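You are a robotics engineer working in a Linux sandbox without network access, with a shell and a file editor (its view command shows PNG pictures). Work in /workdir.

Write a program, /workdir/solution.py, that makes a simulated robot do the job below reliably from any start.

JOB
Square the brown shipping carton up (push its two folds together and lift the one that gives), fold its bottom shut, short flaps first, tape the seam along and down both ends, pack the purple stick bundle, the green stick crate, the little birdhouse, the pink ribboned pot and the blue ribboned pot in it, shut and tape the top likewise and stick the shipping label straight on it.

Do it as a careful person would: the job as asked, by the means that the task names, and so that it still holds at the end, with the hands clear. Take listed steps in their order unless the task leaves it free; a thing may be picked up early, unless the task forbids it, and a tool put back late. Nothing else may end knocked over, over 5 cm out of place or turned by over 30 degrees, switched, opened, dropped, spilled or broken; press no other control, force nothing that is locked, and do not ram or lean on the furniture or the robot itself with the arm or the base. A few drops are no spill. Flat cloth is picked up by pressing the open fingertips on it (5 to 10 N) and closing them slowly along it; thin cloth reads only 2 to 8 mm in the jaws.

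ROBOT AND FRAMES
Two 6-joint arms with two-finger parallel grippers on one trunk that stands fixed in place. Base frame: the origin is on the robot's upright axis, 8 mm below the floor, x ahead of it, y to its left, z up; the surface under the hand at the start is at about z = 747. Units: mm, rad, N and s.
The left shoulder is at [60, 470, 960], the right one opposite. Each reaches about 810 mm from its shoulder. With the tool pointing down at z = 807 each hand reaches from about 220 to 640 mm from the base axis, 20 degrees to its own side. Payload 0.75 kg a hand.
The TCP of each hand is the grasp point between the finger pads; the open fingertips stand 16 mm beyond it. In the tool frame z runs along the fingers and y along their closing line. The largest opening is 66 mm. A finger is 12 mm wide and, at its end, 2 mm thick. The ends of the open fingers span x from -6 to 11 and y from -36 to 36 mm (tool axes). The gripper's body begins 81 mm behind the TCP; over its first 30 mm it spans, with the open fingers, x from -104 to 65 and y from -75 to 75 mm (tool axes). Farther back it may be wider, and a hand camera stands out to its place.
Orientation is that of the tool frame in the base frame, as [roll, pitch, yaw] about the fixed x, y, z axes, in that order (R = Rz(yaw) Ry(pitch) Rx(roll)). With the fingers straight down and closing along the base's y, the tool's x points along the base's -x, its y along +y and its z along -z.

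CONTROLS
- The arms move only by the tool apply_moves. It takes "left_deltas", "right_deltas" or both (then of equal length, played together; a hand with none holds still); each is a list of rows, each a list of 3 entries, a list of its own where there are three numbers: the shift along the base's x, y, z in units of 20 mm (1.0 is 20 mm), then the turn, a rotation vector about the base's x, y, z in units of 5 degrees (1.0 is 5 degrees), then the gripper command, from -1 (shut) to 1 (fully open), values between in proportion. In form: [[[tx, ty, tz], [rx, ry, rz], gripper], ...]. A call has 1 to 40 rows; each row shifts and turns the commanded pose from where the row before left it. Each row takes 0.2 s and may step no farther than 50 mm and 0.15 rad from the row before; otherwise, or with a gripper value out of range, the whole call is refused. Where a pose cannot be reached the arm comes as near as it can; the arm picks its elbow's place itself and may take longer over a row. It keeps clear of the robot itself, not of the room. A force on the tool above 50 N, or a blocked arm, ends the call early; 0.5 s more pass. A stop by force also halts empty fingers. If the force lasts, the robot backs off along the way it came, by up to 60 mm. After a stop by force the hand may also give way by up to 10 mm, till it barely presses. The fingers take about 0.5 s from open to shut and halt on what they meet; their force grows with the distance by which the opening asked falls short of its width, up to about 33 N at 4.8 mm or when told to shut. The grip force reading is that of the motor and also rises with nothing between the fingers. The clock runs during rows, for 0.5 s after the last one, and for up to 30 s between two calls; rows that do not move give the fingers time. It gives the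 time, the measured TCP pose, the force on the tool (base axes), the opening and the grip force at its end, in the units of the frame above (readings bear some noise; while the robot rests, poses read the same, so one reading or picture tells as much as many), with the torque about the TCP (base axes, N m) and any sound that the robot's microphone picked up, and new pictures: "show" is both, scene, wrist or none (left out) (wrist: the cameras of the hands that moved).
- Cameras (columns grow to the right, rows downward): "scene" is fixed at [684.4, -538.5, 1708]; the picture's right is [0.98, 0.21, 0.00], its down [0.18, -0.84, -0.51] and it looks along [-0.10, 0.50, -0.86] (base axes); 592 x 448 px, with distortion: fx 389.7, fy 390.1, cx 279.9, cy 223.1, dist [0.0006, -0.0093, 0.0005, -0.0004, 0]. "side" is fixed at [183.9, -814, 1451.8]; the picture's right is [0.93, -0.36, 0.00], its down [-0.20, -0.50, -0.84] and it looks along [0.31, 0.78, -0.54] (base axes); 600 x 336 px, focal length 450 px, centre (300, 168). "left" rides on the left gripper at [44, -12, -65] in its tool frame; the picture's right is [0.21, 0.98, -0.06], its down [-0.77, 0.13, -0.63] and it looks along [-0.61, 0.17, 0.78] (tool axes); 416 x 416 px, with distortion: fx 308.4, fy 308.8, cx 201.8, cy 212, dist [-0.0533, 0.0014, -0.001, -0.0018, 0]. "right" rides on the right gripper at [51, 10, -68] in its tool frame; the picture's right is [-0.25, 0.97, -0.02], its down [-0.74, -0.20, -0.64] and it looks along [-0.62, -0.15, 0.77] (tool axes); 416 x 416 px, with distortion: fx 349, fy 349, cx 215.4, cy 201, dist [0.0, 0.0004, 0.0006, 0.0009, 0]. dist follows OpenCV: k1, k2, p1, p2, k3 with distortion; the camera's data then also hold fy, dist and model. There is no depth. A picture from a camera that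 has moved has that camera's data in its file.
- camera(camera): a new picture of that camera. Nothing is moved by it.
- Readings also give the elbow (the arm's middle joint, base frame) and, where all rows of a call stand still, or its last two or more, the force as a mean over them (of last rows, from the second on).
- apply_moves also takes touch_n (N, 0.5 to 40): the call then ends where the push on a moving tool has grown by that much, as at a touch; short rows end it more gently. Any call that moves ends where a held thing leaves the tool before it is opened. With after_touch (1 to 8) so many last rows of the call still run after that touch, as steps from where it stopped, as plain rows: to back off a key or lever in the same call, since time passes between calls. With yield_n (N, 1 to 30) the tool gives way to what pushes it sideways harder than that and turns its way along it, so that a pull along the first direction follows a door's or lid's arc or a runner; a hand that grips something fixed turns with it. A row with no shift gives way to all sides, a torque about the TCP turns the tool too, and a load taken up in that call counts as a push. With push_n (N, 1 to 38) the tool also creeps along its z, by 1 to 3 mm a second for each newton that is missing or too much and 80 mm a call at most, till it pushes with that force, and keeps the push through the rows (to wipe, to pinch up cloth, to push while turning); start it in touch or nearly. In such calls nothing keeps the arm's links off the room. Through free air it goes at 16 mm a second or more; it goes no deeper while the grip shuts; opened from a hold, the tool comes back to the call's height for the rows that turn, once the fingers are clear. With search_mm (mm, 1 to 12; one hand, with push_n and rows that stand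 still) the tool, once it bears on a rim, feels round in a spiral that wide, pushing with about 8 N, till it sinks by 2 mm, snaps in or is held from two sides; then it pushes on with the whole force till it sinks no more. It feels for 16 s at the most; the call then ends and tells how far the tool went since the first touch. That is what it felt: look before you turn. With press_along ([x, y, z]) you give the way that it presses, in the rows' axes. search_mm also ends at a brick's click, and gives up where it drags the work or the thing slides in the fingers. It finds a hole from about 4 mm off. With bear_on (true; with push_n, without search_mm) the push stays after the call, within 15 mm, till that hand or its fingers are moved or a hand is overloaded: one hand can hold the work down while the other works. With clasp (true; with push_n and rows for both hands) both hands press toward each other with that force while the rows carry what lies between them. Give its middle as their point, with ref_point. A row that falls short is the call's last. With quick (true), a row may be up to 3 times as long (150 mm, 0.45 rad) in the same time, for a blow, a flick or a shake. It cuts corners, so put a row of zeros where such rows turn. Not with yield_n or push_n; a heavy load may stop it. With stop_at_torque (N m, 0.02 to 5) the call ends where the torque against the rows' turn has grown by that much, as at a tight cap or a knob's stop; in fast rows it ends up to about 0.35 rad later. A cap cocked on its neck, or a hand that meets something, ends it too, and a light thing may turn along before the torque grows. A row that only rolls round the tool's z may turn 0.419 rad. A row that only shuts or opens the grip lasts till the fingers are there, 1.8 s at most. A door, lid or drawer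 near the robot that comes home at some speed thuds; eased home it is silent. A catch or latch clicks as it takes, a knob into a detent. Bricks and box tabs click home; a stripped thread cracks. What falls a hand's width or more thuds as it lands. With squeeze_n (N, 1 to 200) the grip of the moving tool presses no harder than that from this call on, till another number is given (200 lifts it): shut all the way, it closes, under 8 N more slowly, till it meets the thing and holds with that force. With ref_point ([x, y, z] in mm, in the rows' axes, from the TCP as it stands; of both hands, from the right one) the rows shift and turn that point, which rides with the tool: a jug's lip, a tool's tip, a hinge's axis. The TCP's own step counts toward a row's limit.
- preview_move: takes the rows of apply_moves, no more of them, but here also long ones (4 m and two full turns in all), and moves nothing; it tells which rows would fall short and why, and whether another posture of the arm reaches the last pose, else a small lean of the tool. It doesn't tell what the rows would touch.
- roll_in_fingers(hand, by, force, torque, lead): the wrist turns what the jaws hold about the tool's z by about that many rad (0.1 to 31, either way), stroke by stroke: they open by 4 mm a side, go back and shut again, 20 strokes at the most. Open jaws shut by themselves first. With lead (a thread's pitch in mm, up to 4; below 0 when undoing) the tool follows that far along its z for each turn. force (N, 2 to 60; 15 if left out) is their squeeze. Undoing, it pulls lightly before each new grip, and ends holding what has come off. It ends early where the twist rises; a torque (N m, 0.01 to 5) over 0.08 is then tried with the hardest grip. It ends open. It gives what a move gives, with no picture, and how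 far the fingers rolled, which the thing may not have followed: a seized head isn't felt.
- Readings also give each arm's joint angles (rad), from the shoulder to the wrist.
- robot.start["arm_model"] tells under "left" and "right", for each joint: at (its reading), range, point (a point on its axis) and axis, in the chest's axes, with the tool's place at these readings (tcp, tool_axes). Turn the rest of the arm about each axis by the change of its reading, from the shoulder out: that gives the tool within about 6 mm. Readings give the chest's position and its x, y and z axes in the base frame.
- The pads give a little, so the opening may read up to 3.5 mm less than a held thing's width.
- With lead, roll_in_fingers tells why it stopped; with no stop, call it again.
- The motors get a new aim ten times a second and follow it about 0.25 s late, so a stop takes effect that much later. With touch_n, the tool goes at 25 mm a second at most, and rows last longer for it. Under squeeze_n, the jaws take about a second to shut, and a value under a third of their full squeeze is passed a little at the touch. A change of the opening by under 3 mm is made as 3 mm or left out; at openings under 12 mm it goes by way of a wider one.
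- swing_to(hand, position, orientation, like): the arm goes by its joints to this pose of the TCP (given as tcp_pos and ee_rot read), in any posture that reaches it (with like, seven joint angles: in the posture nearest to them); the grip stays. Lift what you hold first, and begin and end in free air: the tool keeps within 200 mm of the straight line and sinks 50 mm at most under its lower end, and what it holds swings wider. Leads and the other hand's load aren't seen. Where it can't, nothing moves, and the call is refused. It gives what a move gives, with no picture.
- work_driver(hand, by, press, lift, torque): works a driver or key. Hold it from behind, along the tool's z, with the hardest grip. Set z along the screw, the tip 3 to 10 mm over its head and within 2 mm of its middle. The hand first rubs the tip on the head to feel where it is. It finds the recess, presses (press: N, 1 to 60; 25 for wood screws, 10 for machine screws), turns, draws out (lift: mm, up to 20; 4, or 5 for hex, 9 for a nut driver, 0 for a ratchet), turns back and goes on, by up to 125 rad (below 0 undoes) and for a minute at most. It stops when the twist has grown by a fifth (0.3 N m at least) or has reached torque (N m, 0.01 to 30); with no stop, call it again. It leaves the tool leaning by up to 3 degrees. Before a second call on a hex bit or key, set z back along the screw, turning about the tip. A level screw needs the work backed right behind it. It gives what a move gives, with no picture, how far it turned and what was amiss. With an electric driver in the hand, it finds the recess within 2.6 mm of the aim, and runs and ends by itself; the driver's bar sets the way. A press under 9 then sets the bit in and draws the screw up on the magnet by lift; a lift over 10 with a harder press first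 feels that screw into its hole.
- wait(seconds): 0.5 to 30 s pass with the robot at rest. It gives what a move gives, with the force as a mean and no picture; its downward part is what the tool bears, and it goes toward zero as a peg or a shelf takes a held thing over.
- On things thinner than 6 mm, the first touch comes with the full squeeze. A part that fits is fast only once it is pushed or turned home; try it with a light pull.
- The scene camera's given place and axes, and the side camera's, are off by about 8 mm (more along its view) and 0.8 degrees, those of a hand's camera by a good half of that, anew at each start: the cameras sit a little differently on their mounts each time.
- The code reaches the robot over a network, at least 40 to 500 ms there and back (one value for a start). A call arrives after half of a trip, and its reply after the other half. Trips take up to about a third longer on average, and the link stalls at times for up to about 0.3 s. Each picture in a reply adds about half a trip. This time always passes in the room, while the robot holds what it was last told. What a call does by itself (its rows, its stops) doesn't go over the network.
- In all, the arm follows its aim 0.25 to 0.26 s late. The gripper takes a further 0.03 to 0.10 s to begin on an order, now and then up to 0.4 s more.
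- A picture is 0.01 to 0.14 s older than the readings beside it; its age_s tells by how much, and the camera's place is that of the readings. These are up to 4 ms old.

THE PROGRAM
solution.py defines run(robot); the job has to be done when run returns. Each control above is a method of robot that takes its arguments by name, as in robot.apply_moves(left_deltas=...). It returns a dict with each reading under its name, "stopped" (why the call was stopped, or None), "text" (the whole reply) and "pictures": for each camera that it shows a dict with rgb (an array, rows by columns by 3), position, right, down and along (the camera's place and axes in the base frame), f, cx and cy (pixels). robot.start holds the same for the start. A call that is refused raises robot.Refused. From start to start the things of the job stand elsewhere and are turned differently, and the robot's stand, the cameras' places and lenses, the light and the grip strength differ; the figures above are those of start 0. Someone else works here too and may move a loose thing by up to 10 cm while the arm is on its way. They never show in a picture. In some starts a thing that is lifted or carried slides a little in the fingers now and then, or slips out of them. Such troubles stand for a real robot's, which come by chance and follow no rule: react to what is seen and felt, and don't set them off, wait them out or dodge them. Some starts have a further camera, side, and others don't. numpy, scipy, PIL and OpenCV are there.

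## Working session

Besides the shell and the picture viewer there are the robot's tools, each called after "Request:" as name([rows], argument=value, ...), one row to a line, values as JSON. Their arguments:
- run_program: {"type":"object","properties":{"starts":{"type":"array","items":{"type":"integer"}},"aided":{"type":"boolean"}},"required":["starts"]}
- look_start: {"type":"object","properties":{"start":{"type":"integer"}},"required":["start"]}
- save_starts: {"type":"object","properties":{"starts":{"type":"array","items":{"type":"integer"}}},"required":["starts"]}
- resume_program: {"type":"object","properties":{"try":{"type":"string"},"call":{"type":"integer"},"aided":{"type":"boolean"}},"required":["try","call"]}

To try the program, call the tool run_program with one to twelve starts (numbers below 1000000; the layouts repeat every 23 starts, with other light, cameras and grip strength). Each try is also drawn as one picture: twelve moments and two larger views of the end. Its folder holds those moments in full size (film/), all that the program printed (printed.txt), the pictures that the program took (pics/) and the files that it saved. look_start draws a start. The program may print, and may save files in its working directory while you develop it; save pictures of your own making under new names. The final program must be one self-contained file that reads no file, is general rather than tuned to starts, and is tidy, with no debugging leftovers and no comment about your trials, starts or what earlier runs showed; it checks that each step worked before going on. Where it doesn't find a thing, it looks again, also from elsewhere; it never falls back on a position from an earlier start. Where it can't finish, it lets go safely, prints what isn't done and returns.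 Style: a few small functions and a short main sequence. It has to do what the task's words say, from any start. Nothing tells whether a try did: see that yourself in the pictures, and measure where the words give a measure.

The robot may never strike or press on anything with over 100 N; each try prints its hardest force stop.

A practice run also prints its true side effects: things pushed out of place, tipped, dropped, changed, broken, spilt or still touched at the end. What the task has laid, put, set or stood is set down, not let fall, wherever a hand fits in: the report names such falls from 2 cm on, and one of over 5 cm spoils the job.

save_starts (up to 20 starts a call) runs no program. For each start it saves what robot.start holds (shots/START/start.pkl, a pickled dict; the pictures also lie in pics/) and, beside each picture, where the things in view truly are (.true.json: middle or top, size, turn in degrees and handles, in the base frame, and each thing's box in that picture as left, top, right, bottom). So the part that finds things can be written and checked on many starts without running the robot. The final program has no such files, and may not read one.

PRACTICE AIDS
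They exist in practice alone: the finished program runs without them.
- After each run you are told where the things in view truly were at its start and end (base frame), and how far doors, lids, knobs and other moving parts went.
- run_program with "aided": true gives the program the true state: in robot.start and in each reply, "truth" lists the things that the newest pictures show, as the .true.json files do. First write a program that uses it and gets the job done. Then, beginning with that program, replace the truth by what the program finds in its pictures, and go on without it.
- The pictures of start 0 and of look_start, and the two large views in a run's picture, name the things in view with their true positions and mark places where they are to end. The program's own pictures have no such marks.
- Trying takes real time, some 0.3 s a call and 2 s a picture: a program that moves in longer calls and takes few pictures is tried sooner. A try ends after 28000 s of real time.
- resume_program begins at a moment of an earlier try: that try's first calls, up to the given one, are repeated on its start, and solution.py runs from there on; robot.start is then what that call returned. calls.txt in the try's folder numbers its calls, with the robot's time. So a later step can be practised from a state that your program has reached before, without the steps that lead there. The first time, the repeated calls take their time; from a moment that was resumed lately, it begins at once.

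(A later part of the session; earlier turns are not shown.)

```bash
cd /workdir && cat src/a_arm.py src/b_shapes.py
```

```text
import re
from collections import namedtuple
from functools import lru_cache
from itertools import product

import cv2
import numpy as np
from scipy import ndimage
from scipy.optimize import least_squares
from scipy.spatial import cKDTree
from scipy.spatial.transform import Rotation

X, Y, Z = np.eye(3)


class Trouble(Exception):
    """A step could not be done."""


# ---------------------------------------------------------------- geometry

def vec(*values):
    return np.array(values, float)


def unit(v):
    return np.asarray(v, float) / np.linalg.norm(v)


def spin(rotvec):
    return cv2.Rodrigues(np.asarray(rotvec, float))[0]


def turn(axis, degrees):
    return spin(unit(axis) * np.radians(degrees))


def rotvec(matrix):
    return cv2.Rodrigues(matrix)[0][:, 0]


def axes(z, x=None, y=None):
    """The rotation with this z axis whose x (or y) axis is nearest to the given one."""
    z = unit(z)
    x = unit(np.cross(y, z) if x is None else x - z * (x @ z))
    return np.stack([x, np.cross(z, x), z], 1)


class Pose:
    """A rigid frame; `pose @ other` chains frames and `pose(points)` maps points."""

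    def __init__(self, p=(0, 0, 0), R=np.eye(3)):
        self.p, self.R = np.array(p, float), np.array(R, float)

    def __matmul__(self, other):
        return Pose(self(other.p), self.R @ other.R)

    def __call__(self, points):
        return np.asarray(points, float) @ self.R.T + self.p

    def __add__(self, shift):
        return Pose(self.p + shift, self.R)

    @property
    def inv(self):
        return Pose(-self.p @ self.R, self.R.T)

    @property
    def yaw(self):
        return np.degrees(np.arctan2(self.R[1, 0], self.R[0, 0]))

    def toward(self, other, part):
        return Pose(self.p + (other.p - self.p) * part, spin(rotvec(other.R @ self.R.T) * part) @ self.R)


def placed(point, at, R):
    """The frame with rotation R whose own `point` lies `at` the given place."""
    return Pose(at - R @ point, R)


# ---------------------------------------------------------------- arms

UPPER_ARM, FOREARM, HAND, ELBOW_CRANK, REACH = 305.9, 300.0, 199.7, 0.1974, 598
JOINT_MIN = vec(-3.054, -1.815, 0.21, -3.054, -1.832, -3.054)
JOINT_MAX = vec(3.054, 1.221, 3.106, 3.054, 2.199, 3.054)
JOINT_FRICTION = np.radians([0.24, 0.7, 0.55, 0.28, 0.33, 0.3])
JOINT_SAG = np.radians([0, 0.22, 0.1, 0.9, 0.4, 0])
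JOINT_STIFFNESS = vec(150, 270, 270, 95, 95, 20)
OPEN, ROW_SECONDS = 66.0, 0.2
TIP, NO_LOAD = vec(0, 0, 16), (0.0, (0, 0, 0))


def forward(q):
    """The tool's pose and the elbow's place, from the shoulder."""
    waist = spin(Z * q[0])
    elbow = waist @ spin(Y * (q[1] + ELBOW_CRANK))[:, 2] * UPPER_ARM
    forearm = waist @ spin(Y * (q[1] + q[2]))
    R = forearm @ spin(Z * q[3]) @ spin(Y * q[4]) @ spin(Z * q[5])
    return Pose(elbow + forearm[:, 2] * FOREARM + R[:, 2] * HAND, R), elbow


def inverse(pose):
    """The joint angles for a tool pose from the shoulder, with the wrist bent either way."""
    wrist = pose.p - pose.R[:, 2] * HAND
    bend = np.arccos(np.clip((wrist @ wrist - UPPER_ARM ** 2 - FOREARM ** 2) / (2 * UPPER_ARM * FOREARM), -1, 1))
    lift = np.arctan2(np.hypot(*wrist[:2]), wrist[2])
    lift -= np.arctan2(FOREARM * np.sin(bend), UPPER_ARM + FOREARM * np.cos(bend))
    waist = np.arctan2(wrist[1], wrist[0])
    M = (spin(Z * waist) @ spin(Y * (lift + bend))).T @ pose.R
    return [vec(waist, lift - ELBOW_CRANK, bend + ELBOW_CRANK, np.arctan2(s * M[1, 2], s * M[0, 2]),
                s * np.arccos(np.clip(M[2, 2], -1, 1)), np.arctan2(s * M[2, 1], -s * M[2, 0])) for s in (1, -1)]


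def joint_margin(q):
    return min((q - JOINT_MIN).min(), (JOINT_MAX - q).min())


def slack(q):
    """How far the joints are from their limits, the arm from being stretched out and the hand from the forearm."""
    bracket = np.arccos(-0.88 * np.sin(q[4]) * np.cos(q[5]) - 0.46 * np.cos(q[4]))
    return min(joint_margin(q) - 0.04, q[2] - 0.52, bracket - 0.5)


def stride(a, b):
    """The step between two postures, in rows."""
    p, q = forward(a)[0], forward(b)[0]
    return max(np.abs(b - a).max() / 0.22, np.linalg.norm(q.p - p.p) / 44, np.linalg.norm(q.R - p.R) / 0.186)


def joint_torque(q, load, force, at):
    """N m on each joint from the arm's weight with a load (kg, place), and from a force at a point of the tool."""
    tool, elbow = forward(q)
    wrist = tool.p - tool.R[:, 2] * HAND
    across, along = spin(Z * q[0])[:, 1], unit(wrist - elbow)
    points = np.array([Z * 0, Z * 0, elbow, wrist, wrist, wrist])
    hinges = np.array([Z, across, across, along, spin(along * q[3]) @ across, tool.R[:, 2]])
    masses = [(0.8, elbow * 0.7, 2), (0.74, elbow + (wrist - elbow) * 0.63, 3), (0.67, tool((-10, 0, -110)), 6),
              (load[0], tool(load[1]), 6)]
    levers = sum(kg * (place - points) * (np.arange(6) < carriers)[:, None] for kg, place, carriers in masses)
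    weight = 9.81e-3 * (levers[:, 0] * hinges[:, 1] - levers[:, 1] * hinges[:, 0])
    return weight, 1e-3 * (np.cross(hinges, tool(at) - points) @ force)


class Step:
    """A goal for a hand: a pose or joint angles, an opening, and the force it is to press with there."""

    def __init__(self, to=None, grip=None, force=(0, 0, 0)):
        self.to, self.grip, self.force = to, grip, np.array(force, float)

    @classmethod
    def of(cls, goal):
        return goal if isinstance(goal, cls) else cls(grip=goal) if goal is None or np.isscalar(goal) else cls(goal)


class Arm:
    """One arm: its calibration, its aim, and the lead that its soft joints need."""

    def __init__(self, name, reply):
        self.name, self.side = name, 1 if name == "left" else -1
        self.signs = vec(-self.side, 1, 1, -self.side, 1, -self.side)
        self.mount = vec(60, 470 * self.side, 960)
        self.offsets, self.shift = np.zeros(6), np.zeros(3)
        self.load, self.contact, self.cargo = NO_LOAD, TIP, TIP
        self.read(reply)
        self.grip = self.width
        self.restart()

    def read(self, reply):
        self.motors = np.array(reply[self.name + "_joint angles"])[[0, 1, 3, 4, 5, 6]] * self.signs
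        self.told = Pose(reply[self.name + "_tcp_pos"],
                         Rotation.from_euler("xyz", reply[self.name + "_ee_rot"]).as_matrix())
        self.width = reply[self.name + "_grip_width"]

    def restart(self):
        """Takes the measured pose as the aim, as the robot does after a stop."""
        self.aim, self.sure = self.motors.copy(), False
        sag = 0.85 * JOINT_SAG * joint_torque(self.motors, NO_LOAD, Z * 0, TIP)[0]
        self.command = forward(self.motors - sag)[0] + self.mount
        self.drag, self.trim, self.force = np.zeros(6), np.zeros(6), np.zeros(3)

    @property
    def row(self):
        return self.aim, self.grip, self.force

    def pose_at(self, motors):
        return forward(motors + self.offsets)[0] + (self.mount + self.shift)

    @property
    def pose(self):
        return self.pose_at(self.motors)

    @property
    def goal(self):
        return self.pose_at(self.aim)

    def postures(self, pose):
        return [q - self.offsets for q in inverse(pose + -(self.mount + self.shift))]

    def solve(self, pose, near):
        turns = [q + 2 * np.pi * np.round((near - q) / (2 * np.pi)) for q in self.postures(pose)]
        return min(turns, key=lambda q: np.abs(q - near).sum())

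    def trace(self, way):
        """The least slack along a way in the better posture, with the joint angles and openings that it passes."""
        steps, opening = [], self.grip
        for step in map(Step.of, way):
            opening = opening if step.grip is None else step.grip
            steps.append((steps[-1][0] if step.to is None else step.to, opening))
        options = []
        for first in self.postures(steps[0][0]):
            rows, least = [(first, steps[0][1])], slack(first)
            for (a, _), (b, opening) in zip(steps, steps[1:]):
                count = int(np.linalg.norm(a.R - b.R) / 0.3 + np.linalg.norm(a.p - b.p) / 25) + 1
                for part in np.arange(1, count + 1) / count if least > -0.5 else ():
                    q = self.solve(a.toward(b, part), rows[-1][0])
                    least = min(least, slack(q), 1.2 - abs(q[3] - rows[-1][0][3]))
                    rows.append((q, opening))
            options.append((min(least, 0.3) - 0.01 * abs(first[3]), rows))
        return max(options, key=lambda option: option[0])

    def body(self, q, opening):
        """Points on the forearm, the hand and what it holds."""
        tool, elbow = forward(q + self.offsets)
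        forearm = Pose(elbow, spin(Z * q[0]) @ spin(Y * (q[1] + q[2])))
        held = self.width if opening == 0 == self.grip else 0
        points = [forearm(FOREARM_POINTS), tool(hand_points(round(max(opening, held)))), tool(self.cargo)]
        return np.vstack(points) + self.mount + self.shift

    def seconds(self, row, step, speed, rate):
        q, grip, force = row
        if step.to is None:
            return 0
        a, b = self.pose_at(q), step.to if isinstance(step.to, Pose) else self.pose_at(step.to)
        angle = np.linalg.norm(rotvec(b.R @ a.R.T) if isinstance(step.to, Pose) else step.to - q)
        return max(np.linalg.norm(b.p - a.p) / speed, np.degrees(angle) / rate, np.linalg.norm(step.force - force) / 20)

    def leg(self, row, step, count):
        """So many rows of (joint angles, opening, force) from this row to the step; poses in a straight line."""
        q, grip, force = row
        if step.to is None:
            return [(q, grip if step.grip is None else step.grip, force)] * count
        start, rows = self.pose_at(q), []
        for part in np.arange(1, count + 1) / count:
            if isinstance(step.to, Pose):
                q = self.solve(start.toward(step.to, part), q)
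                if joint_margin(q) < -0.03 or q[2] < JOINT_MIN[2] + 0.02:
                    raise Trouble(f"the {self.name} arm cannot reach {np.round(step.to.p)}")
            else:
                q = row[0] + (step.to - row[0]) * part
            opening = grip if step.grip is None else grip + (step.grip - grip) * part
            rows.append((q, opening, force + (step.force - force) * part))
        return rows

    def correct(self):
        """A joint that fell short gets more lead; one that went too far is led the other way."""
        miss = self.aim - self.motors
        way = np.sign(miss) * (np.abs(miss) > 0.0015)
        self.trim = np.clip(self.trim + miss * (way * self.drag > 0.7), -0.03, 0.03)
        self.drag = np.where(way, way, self.drag)

    def rows_to(self, q, grip, force):
        """The shift and turn of the command that bring the motors to q, against friction and gravity."""
        step = q - self.aim
        self.drag += (np.sign(step) - self.drag) * (1 - np.exp(-np.abs(step) / 0.005))
        self.trim *= np.exp(-np.abs(step).max() / 0.5)
        torque, push = joint_torque(q, self.load, force, self.contact)
        friction = JOINT_FRICTION + np.radians(0.08) * abs(torque[1]) * vec(0, 1, 0, 0, 0, 0)
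        lead = self.drag * friction - JOINT_SAG * torque + push / JOINT_STIFFNESS + self.trim
        command = forward(np.clip(q + lead, JOINT_MIN + 0.02, JOINT_MAX - 0.02))[0] + self.mount
        shift, twist = command.p - self.command.p, rotvec(command.R @ self.command.R.T)
        part = 1 / max(1, np.linalg.norm(shift) / 49, np.linalg.norm(twist) / 0.148)
        self.aim, self.command, self.grip, self.force = q, self.command.toward(command, part), grip, force
        return [(shift * part / 20).tolist(), (np.degrees(twist) * part / 5).tolist(),
                float(np.clip(2 * grip / OPEN - 1, -1, 1))]


# ---------------------------------------------------------------- shapes

DOWN = axes(-Z, -X)
CARD, HALF_WIDTH, HALF_LENGTH, RIM, FLAP_END = 3.5, 86.7, 121.7, 47.0, 136.0
LID = RIM + 1.5 * CARD
BACK, LEFT, FRONT, RIGHT = range(4)


class Block:
    """A box about the origin of a frame, its upright edges rounded by some radius."""

    def __init__(self, pose, size, radius=0):
        self.pose, self.half, self.radius = pose, np.array(size, float) / 2, radius

    def distance(self, points):
        d = np.abs((points - self.pose.p) @ self.pose.R) - self.half
        flat = d[..., :2] + self.radius
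        flat = np.linalg.norm(np.maximum(flat, 0), axis=-1) + np.minimum(flat.max(-1), 0) - self.radius
        return np.hypot(np.maximum(flat, 0), np.maximum(d[..., 2], 0)) + np.minimum(np.maximum(flat, d[..., 2]), 0)


class Cloud:
    """A body that is known by points on it."""

    def __init__(self, points):
        self.tree = cKDTree(points)

    def distance(self, points):
        return self.tree.query(points, distance_upper_bound=70)[0] - 20


def clearance(points, blocks):
    """The least distance of each set of points from the blocks."""
    return np.min([block.distance(points).min(-1) for block in blocks], 0)


def grid(xs, ys, zs):
    return np.stack(np.meshgrid(xs, ys, zs, indexing="ij"), -1).reshape(-1, 3).astype(float)


FOREARM_POINTS = grid((-25, 25), (-30, 30), np.linspace(30, 300, 8))


@lru_cache
def hand_points(opening):
    """Points on the fingers, their rail, both cameras and the wrist, in the tool frame."""
    parts = [grid((-18, 22), np.linspace(-76, 76, 7), (-81, -103)), grid((50, 65), (-18, 18), (-75, -95)),
             grid((-60, -85, -110), (-25, 0, 25), (-102, -143)), grid((-35, 0, 35), (-35, 0, 35), (-130, -165, -200))]
    for z in (16, 6, -6, -20, -34, -48, -65):
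        half, thick = np.interp(z, (-48, 16), (27, 6)), np.interp(z, (-48, 16), (26, 3))
        parts += [grid((-half, 0, half), side * (opening / 2 + vec(0, thick)), (z,)) for side in (1, -1)]
    return np.vstack(parts)


class Carton:
    """The tube about its middle: x to the back wall, y to the left one, z to the upper flaps.

    Shear and flap angles are in degrees; a flap counts inward from the plane of its wall."""

    def __init__(self, pose, shear=0, upper=(0, 0, 0, 0), lower=(0, 0, 0, 0)):
        self.pose, self.shear, self.upper, self.lower = pose, shear, np.array(upper, float), np.array(lower, float)

    def but(self, **changes):
        return Carton(**{**vars(self), **changes})

    def wall(self, side):
        """The middle of a wall, with x pointing out of the carton."""
        skew, R = turn(Z, -self.shear), turn(Z, 90 * side)
        if side in (BACK, FRONT):
            return self.pose @ Pose(skew @ R @ X * HALF_WIDTH, R)
        return self.pose @ Pose(R @ X * HALF_LENGTH, skew @ R)

    def flap(self, side, angle, end=1):
        """The middle of a flap's hinge, with z along the flap and x out of its outer face."""
        height = RIM + CARD * (side in (BACK, FRONT))
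        return self.wall(side) @ Pose(Z * height * end, turn(X, 90 - 90 * end) @ turn(Y, -angle))

    def bulk(self):
        """The carton as one solid, and the flaps that stand out from it."""
        top, foot = (max(LID, RIM + 89 * np.cos(np.radians(angles)).max()) for angles in (self.upper, self.lower))
        skew = 2 * HALF_WIDTH * abs(np.sin(np.radians(self.shear)))
        size = (2 * HALF_WIDTH + CARD, 2 * HALF_LENGTH + CARD + skew, top + foot)
        return [Block(self.pose @ Pose(Z * (top - foot) / 2), size)] + [
            Block(self.flap(side, angle) @ Pose((-15, 0, 44)), (34, 240 - 70 * (side % 2), 88))
            for side, angle in enumerate(self.upper) if angle < 0]

    def lining(self):
        """The walls and upper flaps, thickened outward, for work inside the carton."""
        return [Block(frame @ Pose((40 - CARD / 2, 0, middle)), (80, 240 - 70 * (side % 2), height)) for side in range(4)
                for frame, middle, height in ((self.wall(side), 0, 100), (self.flap(side, self.upper[side]), 44, 88))]
```

```bash
cd /workdir && cat src/c_rig.py src/f_square.py src/g_fold.py
```

```text
# ---------------------------------------------------------------- moving

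class Rig:
    """The robot with both arms, moved in true poses."""

    def __init__(self, robot):
        self.robot, self.room = robot, {}
        self.left, self.right = self.arms = Arm("left", robot.start), Arm("right", robot.start)

    def note(self, reply):
        self.reply = reply
        for arm in self.arms:
            arm.read(reply)
        return reply

    def play(self, tracks):
        """Runs lists of (joint angles, opening, force), one entry a row; an arm without a list keeps its aim."""
        count, done = len(next(iter(tracks.values()))), 0
        tracks = {arm: tracks.get(arm, [arm.row] * count) for arm in self.arms}
        while done < count:
            rows = {arm.name + "_deltas": [arm.rows_to(*entry) for entry in track[done:done + 40]]
                    for arm, track in tracks.items()}
            stopped = self.note(self.robot.apply_moves(**rows))["stopped"]
            if not stopped:
                done += 40
                continue
            for arm in self.arms:
                arm.restart()
            if "left the tool" not in stopped:
                raise Trouble(stopped)
            done = min(done + int(re.search(r"\d+|$", stopped)[0] or 40) - 1, count - 1)

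    def move(self, ways, speed=130, rate=32):
        """Leads each arm through its list of steps, poses, joint angles or openings, in time with the other."""
        tracks = {arm: [arm.row] for arm in ways}
        for stage in zip(*ways.values()):
            stage = dict(zip(ways, map(Step.of, stage)))
            seconds = max(arm.seconds(tracks[arm][-1], step, speed, rate) for arm, step in stage.items())
            for arm, step in stage.items():
                tracks[arm] += arm.leg(tracks[arm][-1], step, max(1, int(np.ceil(seconds / ROW_SECONDS - 0.01))))
        self.play(self.smooth(tracks))

    @staticmethod
    def smooth(tracks):
        """Splits the rows that are too long."""
        out = {arm: [] for arm in tracks}
        for k in range(1, len(next(iter(tracks.values())))):
            parts = int(max(stride(t[k - 1][0], t[k][0]) for t in tracks.values())) + 1
            for arm, t in tracks.items():
                out[arm] += [(q, *t[k][1:]) for q in np.linspace(t[k - 1][0], t[k][0], parts + 1)[1:]]
        return out

    def go(self, arm, *way, **pace):
        self.move({arm: way}, **pace)

    def settle(self, *arms, within=1.5):
        """In free air, trims the commands until the hands are at their aims."""
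        for _ in range(4):
            off = [arm for arm in arms if np.linalg.norm(arm.pose.p - arm.goal.p) > within]
            if not off:
                return
            for arm in off:
                arm.correct()
            self.play({arm: [arm.row] for arm in off})

    def swing(self, arm):
        """Tells the robot the arm's command and posture outright, where rows only tell changes."""
        try:
            self.note(self.robot.swing_to(hand=arm.name, position=arm.command.p.tolist(),
                                          orientation=Rotation.from_matrix(arm.command.R).as_euler("xyz").tolist(),
                                          like=np.insert(arm.aim * arm.signs, 2, 0).tolist()))
        except self.robot.Refused as refusal:
            arm.restart()
            raise Trouble(str(refusal))
        arm.sure = True

    def other(self, arm):
        return self.arms[arm is self.left]

    def blocks(self, arm, without=()):
        """What is in an arm's way."""
        other = self.other(arm)
        room = {**self.room, "other arm": [Cloud(other.body(other.aim, other.grip))]}
        return [block for name, blocks in room.items() if name not in without for block in blocks]

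    @staticmethod
    def leeway(arm, way, blocks, needed=-15):
        """The least room along a way, in mm: to the blocks, and to the arm's limits at 100 mm a radian."""
        if np.linalg.norm(Step.of(way[0]).to(-Z * HAND) - arm.mount) > REACH + 15:
            return -np.inf
        least, rows = arm.trace(way)
        if 100 * least < needed:
            return 100 * least - 100
        return min(100 * least, clearance(np.vstack([arm.body(*row) for row in rows]), blocks))

    def choose(self, arm, ways, without=(), enough=15, least=-8):
        """The first of the ways with enough leeway, else the one with the most."""
        blocks, best = self.blocks(arm, without), None
        for way in ways:
            leeway = self.leeway(arm, way, blocks, least)
            if leeway > least:
                least, best = leeway, way
            if leeway >= enough:
                break
        if best is None:
            raise Trouble(f"the {arm.name} arm has no room for its work")
        return best

    def route(self, arm, goal, opening):
        """Postures that lead the arm through free air to a goal."""
        blocks, chance = self.blocks(arm), np.random.default_rng(0)
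        parts = np.linspace(0, 1, 8 + int(2 * stride(arm.aim, goal)))[:, None]
        bulges = np.hstack([np.interp(parts, (0, 0.1, 0.5, 0.9, 1), row) for row in np.eye(5)[1:4]])
        line = arm.aim + (goal - arm.aim) * np.interp(parts, (0, 0.1, 0.9, 1), (0, 0.04, 0.96, 1))
        best, detour, route = -np.inf, np.zeros((3, 6)), line
        for trial in range(150):
            bends = -vec(0, 0.1, 0, 0, 0, 0) * trial + np.zeros((3, 1))
            if trial > 6:
                bends = 0.9 * detour + chance.normal(0, chance.uniform(0.03, 0.3), (3, 6)) * (1, 1, 1, 1, 0, 1)
            way = np.clip(line + bulges @ bends, np.minimum(JOINT_MIN + 0.1, line), np.maximum(JOINT_MAX - 0.1, line))
            points = np.array([arm.body(q, opening) for q in way])
            room = np.minimum(clearance(points, blocks), [100 * slack(q) + 30 for q in way])
            wanted = np.min([room[k] - 3 + 0.2 * np.abs(points - points[k]).max((1, 2)) for k in (0, -1)], 0)
            spare = (room - np.minimum(wanted, 30)).min()
            if spare > best:
                best, detour, route = spare, bends, way
            if best >= -trial / 10:
                return route
        if best < -22:
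            raise Trouble(f"the {arm.name} arm finds no free way")
        return route

    def travel(self, ways):
        """Takes the arms through free air to the first steps of their ways, in postures that suit the rest."""
        for arm, way in ways.items():
            goal, opening = arm.trace(way)[1][0]
            route = list(self.route(arm, goal, max(opening, arm.grip)))
            if goal[4] * arm.aim[4] < 0:
                route = self.flip_wrist(arm, route)
            self.play(self.smooth({arm: [arm.row] + [(q, opening, Z * 0) for q in route]}))
            if not arm.sure or np.abs(arm.motors - goal).max() > 0.5:
                self.swing(arm)
        self.settle(*ways)

    def flip_wrist(self, arm, route):
        """Follows a route until the wrist is bent the other way; rows cannot lead it through straight."""
        bends = np.array(route)[:, 4] * np.sign(arm.aim[4])
        before, after = max((bends > 0.15).sum(), 1), min((bends > -0.15).sum(), len(route) - 1)
        self.play(self.smooth({arm: [arm.row] + [(q, arm.grip, Z * 0) for q in route[:before]]}))
        arm.aim, arm.command = route[after], forward(route[after])[0] + arm.mount
        self.swing(arm)
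        return route[after:]


# ---------------------------------------------------------------- squaring and turning the carton

def pad(side, opening=OPEN):
    """The end of one finger's pad, in the tool frame."""
    return TIP + Y * side * opening / 2


def by_arm(rig, pairs):
    return dict(zip(rig.arms, zip(*pairs)))


NAIL = vec(8, 0, 16)
FLAT, HELD = (2, 0, 17, 8), (110, 41, 55, 55, 4)
SQUARING = [(40, 0, 17, 8, 9), (60, 1, 18, 8, 6.5), (75, 6, 24, 8, 5), (90, 14, 30, 10, 5), (107, 26, 36, 14, 5),
            (125, 42, 42, 30, 5), (140, 52, 48, 45, 5), HELD]


def squeeze(flat, plan, opened, tipped, left_lean, right_lean, force, gap=0, lifts=(0, 0)):
    """Steps for both hands that push the carton's two folds together while it is opened by so many degrees."""
    *spots, slide = plan
    foot = Y * (slide * (1 - np.cos(np.radians(min(opened, 75)))) / 0.74 - 120) + Z * CARD
    left = foot + turn(X, tipped) @ Y * 240 + X * spots[0]
    right = foot - turn(X, tipped - opened) @ Y * 170 + X * spots[1]
    push = flat.R @ unit(left - right) * force
    return [Step(flat @ placed(NAIL, fold + vec(0, side * gap, lift), turn(X, -side * tilt) @ turn(Z, 90 * side) @ DOWN),
                 16, -side * push) for side, fold, tilt, lift in zip((1, -1), (left, right), (left_lean, right_lean), lifts)]


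def break_open(rig, flat, plan, height):
    """Pushes the folds together and lifts the right one; tells whether the carton gave.

    It gives only if the fingertips bear on the creases themselves, so their heights are taken from the table."""
    def hands(*row):
        return by_arm(rig, [squeeze(flat, plan, *row)])

    def nails():
        return np.array([flat.inv(arm.pose(NAIL)) for arm in rig.arms])

    rig.travel(by_arm(rig, [squeeze(flat, plan, *row) for row in [(*FLAT, 0, 9, (100, 100)), (*FLAT, 0), *SQUARING]]))
    rig.move(hands(*FLAT, 0, 9, (12, 6)), speed=90)
    rig.settle(*rig.arms)
    rig.move({arm: [Step(way[0].to, None, -3 * Z)] for arm, way in hands(*FLAT, 0, 9, (-4, -12)).items()}, speed=25)
    wanted = nails()[:, 2] + (0.3, height)
    lifts = wanted - (CARD, CARD + 6)
    for _ in range(4):
        rig.move(hands(*FLAT, 0, 9, lifts), speed=25)
        rig.move(hands(*FLAT, 3, 0, lifts), speed=25)
        miss = nails()[:, 2] - wanted;log('miss',miss,wanted)
        if np.abs(miss).max() < 0.9:
            break
        lifts -= miss
    rig.move(hands(*FLAT, 8, 0, lifts))
    flat_span = np.linalg.norm(np.diff(nails(), axis=0));log('span',flat_span)
    if flat_span > 398:
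        for row in ((5, 12), (8, 18), (15, 16), (27, 12)):
            rig.move(hands(row[0], *FLAT[1:], row[1], 0, lifts), speed=30);probe(rig,row)
        log('span',np.linalg.norm(np.diff(nails(), axis=0)))
        if 6 < flat_span - np.linalg.norm(np.diff(nails(), axis=0)) < 24:
            return True
    rig.move(hands(*FLAT, 4, 0, lifts), speed=50)
    rig.move(hands(*FLAT, 0, 12, (5, 5)))
    rig.move(hands(*FLAT, 0, 12, (100, 100)))
    return False


def carried(start, end, table):
    """Poses of the carton from one rest to another, clear of the table in between."""
    corners = grid((-90, 90), (0,), (-FLAP_END, FLAP_END))
    poses = [start.toward(end, part) for part in np.linspace(0, 1, 7)]
    return [pose + Z * (table + 25 - pose(corners)[:, 2].min()) for pose in poses] + [end + -Z * 2]


def upending(box, place, table, slant, along, roll):
    """The way of a hand that takes the lying carton by its uppermost flap and stands it at a place."""
    grip = box.pose.inv @ box.flap(BACK, -8) @ placed(TIP, vec(0, along, 52), turn(X, slant) @ axes(-Z, y=X * roll))
    before, after = (pose @ grip @ Pose(-Z * 60) for pose in (box.pose, place))
    carry = [pose @ grip for pose in carried(box.pose, place, table)]
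    return [Step(before, 50), box.pose @ grip, None, 0, 0, 0, 0, *carry, None, 50, 50, 50, after]


def toppling(box, place, table, pitch, roll):
    """The way of a hand that takes the upturned carton by the end of a flap it stands on and lays it on its side."""
    grip = placed(TIP, vec(-HALF_WIDTH, -91, 24 - FLAP_END), turn(X, -pitch) @ axes(Y, y=X * roll))
    carry = [pose @ grip for pose in carried(box.pose, place, table)]
    return [Step(box.pose @ (grip + vec(0, -55, 110)), 30), box.pose @ (grip + -Y * 50), box.pose @ grip, None, 0, 0, 0, 0,
            *carry, Step(place @ (grip + -X * 6), 16), None, None, place @ (grip + vec(-6, -65, 15))]


# ---------------------------------------------------------------- folding the flaps

def on_flap(box, side, roll, angle, opening, lean=0, force=0, slant=0, along=0, reach=73):
    """A step with the outer fingertip on a flap; the hand leans outward, and is slanted along the hinge."""
    flap = box.flap(side, angle)
    R = box.wall(side).R @ turn(Y, lean) @ turn(X, -slant) @ axes(-Z, y=X * roll)
    finger = pad(roll, max(opening, CARD)) + X * roll * np.clip(slant / 6, -6, 6)
    return Step(placed(finger, flap((CARD / 2, along, reach)), R), opening, -flap.R[:, 0] * force)


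def raised(step, height, opening=None):
    return Step(step.to + Z * height, step.grip if opening is None else opening)


def spreading(box, side, slant, roll):
    """The way of a hand that bends a flap outward from within."""
    def push(angle, force):
        flap = box.flap(side, angle)
        R = box.wall(side).R @ turn(X, -slant) @ axes(-Z, y=X * roll)
        return Step(placed(pad(roll, CARD), flap((-CARD / 2, 0, 66)), R), 0, flap.R[:, 0] * force)

    way = [push(*row) for row in [(box.upper[side] + 16, 0), (0, 1), (-20, 2), (-40, 3), (-60, 3), (-80, 4), (-55, 1), (-25, 0)]]
    return [raised(way[0], 60), *way, raised(way[-1], 70)]


def tucking(found, box, side, slant, roll):
    """The way of a hand that pinches a short flap, squares the tube at its place, folds the flap in and leaves."""
    pinch = on_flap(found, side, roll, found.upper[side], 0, slant=slant)
    rows = [(0, 0, 0, 0), (15, 0, 0, 0), (17, 30, 0, 2), (28, 34, 3, 3), (45, 34, 10, 4), (65, 26, 20, 5),
            (85, 16, 27, 5), (103, 16, 25, 6), (95, 16, 25, 5), (70, 16, 20, 0)]
    way = [on_flap(box, side, roll, *row, np.interp(row[0], (25, 85), (slant, 0))) for row in rows]
    return [raised(pinch, 45, 45), raised(pinch, 0, 45), 0, 0, 0, *way,
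            raised(on_flap(box, side, roll, 50, 16, 20, 0, slant), 62)]


def forking(box, roll):
    """The way of a hand that holds the left flap down with one finger while its jaws bend the back flap over it."""
    def fork(angle, opening, reach, force=0):
        grip = placed(TIP, vec(0, 64, reach), turn(X, -50) @ axes(-Z, y=X * roll))
        return Step(box.flap(BACK, angle) @ grip, opening, -Z * force)

    return [fork(*row) for row in [(0, 56, 108), (0, 56, 50), (0, 56, 5, 5), (0, 14, 5, 5), (22, 11, 6, 5), (44, 11, 9, 5)]]


def closing_front(box, roll):
    """The way of a hand that pushes the front flap shut, opposite the other hand, bears on it and leaves."""
    rows = [(angle, np.interp(angle, (-5, 15, 90), (0, 4.5, 10))) for angle in np.linspace(-15, 90, 8)]
    way = [on_flap(box, FRONT, roll, angle, 0, 35, force, 25, -22, 62) for angle, force in rows + [(90, 18), (90, 0)]]
    return [raised(way[0], 50), *way, raised(way[-1], 80)]


def closing_back(box, roll):
    """The way of a hand from the fork until its open jaws stand across the seam, a fingertip on each long flap."""
    rows = [(15, 20, -20, 0, 50, 62, 12), (5, OPEN, 0, 0, 50, 62, 14), (8, OPEN, 0, 0, 50, 62, 62)]
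    rows += [(angle, OPEN, 6, 3 + angle / 12, 50, 62, 66 - angle / 8) for angle in (25, 45, 60, 75, 88)]
    return [on_flap(box, BACK, roll, *row) for row in rows + [(90, OPEN, 0, 24, 50, 62, 54)]]


def braced(rig, arm, way, **pace):
    """Leads one arm along a way while the other stays where it is and takes up the sideways push."""
    other = rig.other(arm)
    forces = [other.force * Z - Step.of(step).force * (X + Y) for step in way]
    rig.move({arm: way, other: [Step(other.aim, None, force) for force in forces]}, **pace)
```

```bash
cd /workdir && cat src/h_tape.py src/i_pack.py dev.py
```

```text
# ---------------------------------------------------------------- taping

ROLLER, ROLLER_RADIUS = vec(140, -50, 0), 13


def gun_grip(dip, roll):
    return placed(TIP, vec(-37, -17, -8), turn(Y, dip - 90) @ axes(-Z, X * roll))


def rolling(box, grip, along, height, tilt, force=(0, 0)):
    """A step with the gun's roller at a place in the plane of the seam; it tapes toward the left wall."""
    gun = box.pose @ placed(ROLLER, vec(0, along, LID + height), turn(X, -tilt) @ axes(-X, x=-Z))
    return Step(gun @ grip, None, box.pose.R @ vec(0, *force))


def taping(box, grip):
    rows = [(-170, -45, -30), (-137, -45, -30), (-137, 0, -30), (-124, 13, -25), (-60, 13, 0), (60, 13, 10), (124, 13, 40),
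            (137, 0, 45), (137, -50, 45), (160, -50, 35)]
    return [rolling(box, grip, *row) for row in rows]


# ---------------------------------------------------------------- packing

Kind = namedtuple("Kind", "size radius hold_height symmetry")
Berth = namedtuple("Berth", "arm tilt pose room points")
GOODS = {"purple stick bundle": Kind((112, 30, 24), 0, 21, 180), "green stick crate": Kind((74, 48, 32), 0, 27, 180),
         "little birdhouse": Kind((50, 46, 62), 0, 42, 90), "pink ribboned pot": Kind((50, 50, 61), 24, 48, 20),
         "blue ribboned pot": Kind((50, 50, 61), 24, 48, 20)}
FLOOR = -RIM + CARD / 2


def solid(kind, foot):
    return Block(foot @ Pose(Z * kind.size[2] / 2), kind.size, kind.radius)


def holding(kind, tilt):
    return Pose(Z * (kind.hold_height - abs(tilt) / 7), turn(Y, tilt) @ DOWN)


def fetching(kind, foot, tilt):
    """The ways of a hand down to a good, from each side that is alike."""
    for angle in range(0, 360, kind.symmetry):
        grip = foot @ Pose(R=turn(Z, angle)) @ holding(kind, tilt)
        yield [Step(grip @ Pose(-Z * 55) + Z * 25, OPEN), grip]


def berths(rig, box, name, foot, gone):
    """Where in the carton a good could be set down, by which arm and with which tilt of the hand."""
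    kind, found = GOODS[name], []
    spots = grid(np.linspace(-48, 48, 9), np.linspace(-84, 84, 15), (FLOOR,))
    outline = grid((-0.5, 0, 0.5), (-0.5, 0, 0.5), (0.25,)) * kind.size
    if kind.radius:
        outline[:, :2] *= 25 / np.maximum(np.linalg.norm(outline[:, :2], axis=1, keepdims=True), 25)
    lining = box.but(pose=Pose()).lining()
    for arm, tilt in product(rig.arms, (0, 15, -15, 30, -30, 42, -42, 52, -52)):
        blocks = rig.blocks(arm, (name, "other arm", *gone))
        leeway = max(rig.leeway(arm, way, blocks) for way in fetching(kind, foot, tilt)) + 7
        grip = holding(kind, tilt)
        shape = np.vstack([outline, grip(hand_points(kind.size[1] + 12))])
        lowest = shape[np.argsort(shape[:, 2])[:70]]
        for R in [turn(Z, yaw) for yaw in range(0, 360, 15)] if leeway > 2 else ():
            wrists = box.pose(spots + R @ grip(-Z * HAND)) + Z * 100 - arm.mount
            room = np.minimum((REACH - np.linalg.norm(wrists, axis=1)) * 0.7, leeway)
            room = np.minimum(room, clearance(spots[:, None] + shape @ R.T, lining))
            found += [Berth(arm, tilt, Pose(spots[k], R), room[k], spots[k] + lowest @ R.T)
                      for k in np.flatnonzero(room > 2)]
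    return found


def arranged(options, placed_last, gap, chance):
    """A berth for each good in turn such that all keep this gap, or None."""
    left = {}
    for name, spots in options.items():
        room = clearance(np.array([spot.points for spot in spots]), placed_last) if placed_last else [gap] * len(spots)
        left[name] = [spot for spot, space in zip(spots, room) if min(space, spot.room) >= gap]
        if not left[name]:
            return None
    if not left:
        return {}
    name = next(iter(left))
    spots = left.pop(name)
    for k in chance.permutation(len(spots))[:3 + len(left)]:
        rest = arranged(left, [solid(GOODS[name], spots[k].pose)], gap, chance)
        if rest is not None:
            return {name: spots[k], **rest}
    return None


def stowage(rig, box, goods, packed):
    """The roomiest berths for the goods beside those that are packed."""
    names = list(goods)
    options = {name: berths(rig, box, name, goods[name], names[:k]) for k, name in enumerate(names)}
    for gap in np.arange(12, 1, -0.5) if all(options.values()) else ():
        plan = arranged(options, packed, gap, np.random.default_rng(int(2 * gap)))
        if plan:
            log('stowage',gap,[(b.arm.name[0],b.tilt,b.pose.p[:2],round(b.pose.yaw)) for b in plan.values()])
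            return plan
    raise Trouble("the goods find no room in the carton")


def stowing(box, kind, berth):
    """The way of a hand that sets a good down in the carton and leaves."""
    down = box.pose @ berth.pose @ holding(kind, berth.tilt)
    above = down + Z * 185 + 40 * unit((berth.arm.mount - down.p) * (X + Y))
    opening = kind.size[1] + 12
    return [above, down + Z * 100, down + Z * 15, Step(down + -Z, None, -2 * Z), None, Step(down, opening), None, None,
            down + Z * 100, above]
"""practice helpers: loads src/*.py into one namespace, adds logging and truth"""
import sys,glob,pickle,builtins,time,traceback
for _f in sorted(glob.glob('/workdir/src/*.py')): exec(compile(open(_f).read(),_f,'exec'))
np.set_printoptions(precision=1,suppress=True,linewidth=200)
_log=None
def log(*a):
    global _log
    if _log is None: _log=open('log.txt','w')
    builtins.print(*a,file=_log,flush=True)
DOWN=axes(-Z,-X)
T={}
HALT=[1]
class Halt(Exception): pass
def halting(f):
    def g(robot):
        try: f(robot)
        except (Halt,Trouble) as e: log('HALT',repr(e),[l.lineno for l in traceback.extract_tb(e.__traceback__)])
    return g
class Spy:
    def __init__(s,robot): s._r=robot;s.start=robot.start;s.Refused=robot.Refused;s.n=0;s.upd(robot.start);s.last=robot.start
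    def upd(s,r):
        for x in r.get('truth') or []: T[x['name'].replace('brown shipping carton ','').replace('brown shipping ','')]=dict(x,n=s.n)
    def __getattr__(s,k):
        def f(**kw):
            try: r=getattr(s._r,k)(**kw)
            except s.Refused as e: log('REFUSED',k,e,np.degrees(kw.get('like',0)),[np.degrees(s.last[a+'_joint angles']) for a in('left','right')],s.last['text'][-600:]);raise
            s.n+=1;s.upd(r)
            if 'clock' in r: s.last=r
            if r.get('stopped'):
                log('!! STOP call',s.n,r['stopped'][:110])
                if HALT and 'force' in r['stopped']: raise Halt()
            for l in r['text'].split('\n'):
                if any(w in l.lower() for w in('sound','heard','thud','click','micro','short','reach')): log('  ~',s.n,l[:150])
            if k=='camera': pickle.dump(dict(pic=r['pictures'][kw['camera']],read={a:b for a,b in s.last.items() if a not in('pictures','arm_model','truth')},T=dict(T)),open(f"c{s.n:03d}_{kw['camera']}.pkl",'wb'))
            return r
        return f
def short(k): return ''.join(w[0] for w in k.split())
def state(rig,tag='',*pics):
    for p in pics: rig.robot.camera(camera=p)
    c=T.get('carton',{});n=rig.robot.n
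    log('##',n,tag,[int(x) for x in c.get('centre',[])],c.get('yaw'),c.get('tilt'),'' if c.get('n')==n else '?',' '.join(f"{short(k)}={v['now']:.0f}{'' if v['n']==n else '?'}" for k,v in sorted(T.items(),key=lambda kv:kv[0].split()[1:]+kv[0].split()) if 'now' in v))
def rep(rig,tag='',*arms):
    for a in arms or rig.arms:
        log('  ',rig.robot.n,tag,a.name,a.pose.p,'err',a.pose.p-a.goal.p,'dq',np.degrees(a.motors-a.aim),'w',a.width,'F',rig.robot.last[a.name+'_contact_force'])
CAL={(19,'left'):([.4,-.6,0,-1.8,-1,2.2],[-.7,1.2,-4.3]),(19,'right'):([.2,.4,-.7,-.8,1.1,1.],[1.9,0,-1.0]),(5,'left'):([.7,.4,-.3,-2.2,.9,3],[4.3,2.1,1.7]),(5,'right'):([.2,0,.1,-1.5,3.4,-.4],[11.7,3.3,.4]),(3,'left'):([-1.1,.1,.1,3.7,1.7,-1.2],[7.4,-3.1,.4]),(3,'right'):([1,.2,-.1,-3.1,1.1,-1.3],[4.9,2,1.9])}
def setup(robot,s=None):
    rig=Rig(Spy(robot))
    for a in rig.arms:
        if s is not None: a.offsets=np.radians(CAL[s,a.name][0]);a.shift=vec(*CAL[s,a.name][1])
        if robot.start[a.name+'_grip_force']>15: a.grip=0
    return rig
class FakeRobot:
    """kinematics only"""
    class Refused(Exception): pass
    def __init__(s,n):
        import json
        s.start=pickle.load(open(f'/workdir/shots/{n}/start.pkl','rb'));tr=[]
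        for f in sorted(glob.glob(f'/workdir/shots/{n}/pics/*.true.json')):
            d=json.load(open(f));tr+=d if isinstance(d,list) else d['things']
        s.start['truth']=tr;s.fake=True
    def __getattr__(s,k):
        return lambda **kw:dict(s.start,stopped=None,text='',truth=[])
def dry(run,n):
    import os;os.makedirs('/tmp/dry',exist_ok=True);os.chdir('/tmp/dry')
    def note(self,reply):
        self.reply=reply
        for a in self.arms: a.motors=a.aim.copy()
        return reply
    def swing(self,arm): arm.sure=True
    Rig.note=note;Rig.swing=swing
    try: run(FakeRobot(n))
    finally: print(open('log.txt').read())
def qs(rig,tag=''): log('   q',tag,*[np.degrees(a.aim).round() for a in rig.arms])
def thing(k): 
    t=T[k];log('   T',k,t['n'],t['centre'],t.get('yaw'),t.get('tilt'),t.get('handles',''),t.get('foot_top_z'))
def mark(rig,tag='',**extra):
    n=rig.robot.n;log('== mark',n,tag)
    pickle.dump(dict(arms=[a.__dict__ for a in rig.arms],T=dict(T),extra=extra),open(f'mark{n}.pkl','wb'))
def resume(robot,tr,n):
    d=pickle.load(open(glob.glob(f'/workdir/runs/{tr:03d}_*/mark{n}.pkl')[0],'rb'));T.update(d['T'])
    if isinstance(robot,FakeRobot): robot.start['truth']=[]
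    rig=Rig(Spy(robot));rig.robot.n=n;rig.reply=robot.start
    for a,s in zip(rig.arms,d['arms']): a.__dict__.update(s)
    return rig,d['extra']
PROBE=['side']
def probe(rig,tag=''):
    if isinstance(rig.robot._r,FakeRobot): return qs(rig,tag)
    if PROBE:
        state(rig,tag,*PROBE);log('      err',*[(a.pose.p-a.goal.p).round() for a in rig.arms],[a.width for a in rig.arms])
def true_room(rig,zt):
    rig.room['table']=[Block(Pose((500,0,zt-50)),(2000,2000,100))];rig.room['stand']=[Block(Pose((0,0,735)),(360,1400,200))]
    for k,t in T.items():
        if k.split()[-1] in('bundle','crate','birdhouse','pot'): rig.room[k]=[Block(Pose(t['centre'],turn(Z,t['yaw'])),t['size'],24 if 'pot' in k else 0)]
def true_box(rig,guess,flipped=False,lying=False):
    """the carton from the truth"""
    if isinstance(rig.robot._r,FakeRobot): b=guess
    else:
        rig.robot.camera(camera='scene');rig.robot.camera(camera='side');n=rig.robot.n
        names=['back wall','left wall','carton','right wall'];fl=['back','left','front','right']
        if flipped: names[0],names[2]=names[2],names[0];fl[0],fl[2]=fl[2],fl[0]
        w=max((k for k in names if k!='carton' and k in T),key=lambda k:T[k]['n']);sh=(T[w]['now']-90)*(1 if w=='back wall' else -1)*(-1 if flipped else 1)
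        ang=lambda e:[T.get(f'{f} {e} flap',{}).get('now',0) for f in fl]
        up,lo=(ang('top'),ang('bottom')) if flipped else (ang('bottom'),ang('top'))
        mk=lambda p:Carton(Pose(guess.pose.p+vec(p[0],p[1],0),turn(Z,p[2])@guess.pose.R),sh,up,lo)
        def res(p):
            b=mk(p);r=[b.wall(i).p-T[k]['centre'] for i,k in enumerate(names) if k in T and T[k]['n']>=n-1]
            for e,nm in((1,'top' if flipped else 'bottom'),(-1,'bottom' if flipped else 'top')):
                r+=[b.flap(i,0,e).p-T[k]['pivot'] for i,k in enumerate(f'{f} {nm} flap' for f in fl) if k in T and T[k]['n']>=n-1]
            return np.ravel(r)
        r=least_squares(res,[0.1,0.1,0.1]);b=mk(r.x);log('   box moved',r.x,'res',np.abs(r.fun).max().round(1),'yaw',round(b.pose.yaw),b.pose.p,'shear',round(sh),b.upper)
    rig.room['carton']=b.bulk();return b
def pick(rig,a,f,*opts):
    o=sorted([(round(float(rig.leeway(a,f(*p),rig.blocks(a,('carton',))))),p) for p in product(*opts)],reverse=True,key=lambda x:min(x[0],15));log(a.name,o[:4]);return f(*o[0][1])
def steps(rig,ways,**k):
    for st in zip(*ways.values()): rig.move({a:[s] for a,s in zip(ways,st)},**k);probe(rig)
def true_gun(rig,s=19):
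    import an12
    g=T.get('red tape gun') or an12.truth(s)['red tape gun'];return Pose(g['centre'],turn(Z,g['yaw']))
def gun_in_hand(rig,H):
    """roller's true offset from where it is thought to be, in the gun frame"""
    if isinstance(rig.robot._r,FakeRobot): return
    rig.robot.camera(camera='right');g=T['red tape gun'];P=(rig.right.pose@H.inv).inv;c,h=P([g['centre'],g['handles'][0]]);d=c-h
    log('      gun',g['n']==rig.robot.n,'centre',c,'dip %.0f swing %.0f'%(np.degrees(np.arctan2(d[2],d[0])),np.degrees(np.arctan2(d[1],d[0]))-10.4))
def look(rig,arm,at,frm,tag='look',s=19):
    p=pickle.load(open(f'/workdir/shots/{s}/start.pkl','rb'));a=Arm(arm.name,p);p=p['pictures'][arm.name]
    mount=a.told.inv@Pose(p['position'],np.array([p['right'],p['down'],p['along']]).T)
    w=rig.choose(arm,([Step(Pose(frm,axes(at-frm,x=vec(1,.1,.2))@turn(Z,r))@mount.inv,66)] for r in range(0,360,30)))
    rig.travel({arm:w});state(rig,tag,arm.name)
def inspect(rig,box,G,H):
    L,R=rig.arms
    rig.go(L,Step(L.goal),L.goal+vec(0,60,90));rig.go(R,R.goal+Z*110)
    w=[G@H+Z*200,G@H+Z*3,50,50,50,G@H+Z*90];rig.travel({R:w});rig.go(R,*w[1:]);R.load=NO_LOAD;R.contact=R.cargo=TIP
    B=box.pose@Pose(Z*LID)
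    look(rig,R,B((0,-110,-20)),B((-50,-240,90)));look(rig,L,B((0,110,-20)),B((30,250,80)))
def fresh(rig,n):
    rig.robot.n=n
    if not isinstance(rig.robot._r,FakeRobot):
        for a in rig.arms: a.read(rig.robot.start);a.restart();a.grip=0 if rig.robot.start[a.name+'_grip_force']>15 else a.width
def full_room(rig,s,zt):
    import an12
    t=an12.truth(s);true_room(rig,zt);b=an12.blocks(t)
    rig.room['gun']=[b[k] for k in('roll','handle','nose') if k in b]
    if s==19: rig.room['board']=[Block(Pose((781,-28,868),turn(Z,4)@turn(Y,20)),(30,420,300))];rig.room['feeder']=[Block(Pose((698,-330,773),turn(Z,-9)),(120,110,76))]
def foot(t): return Pose((*t['centre'][:2],t['foot_top_z'][0]),turn(Z,t['yaw']))
```

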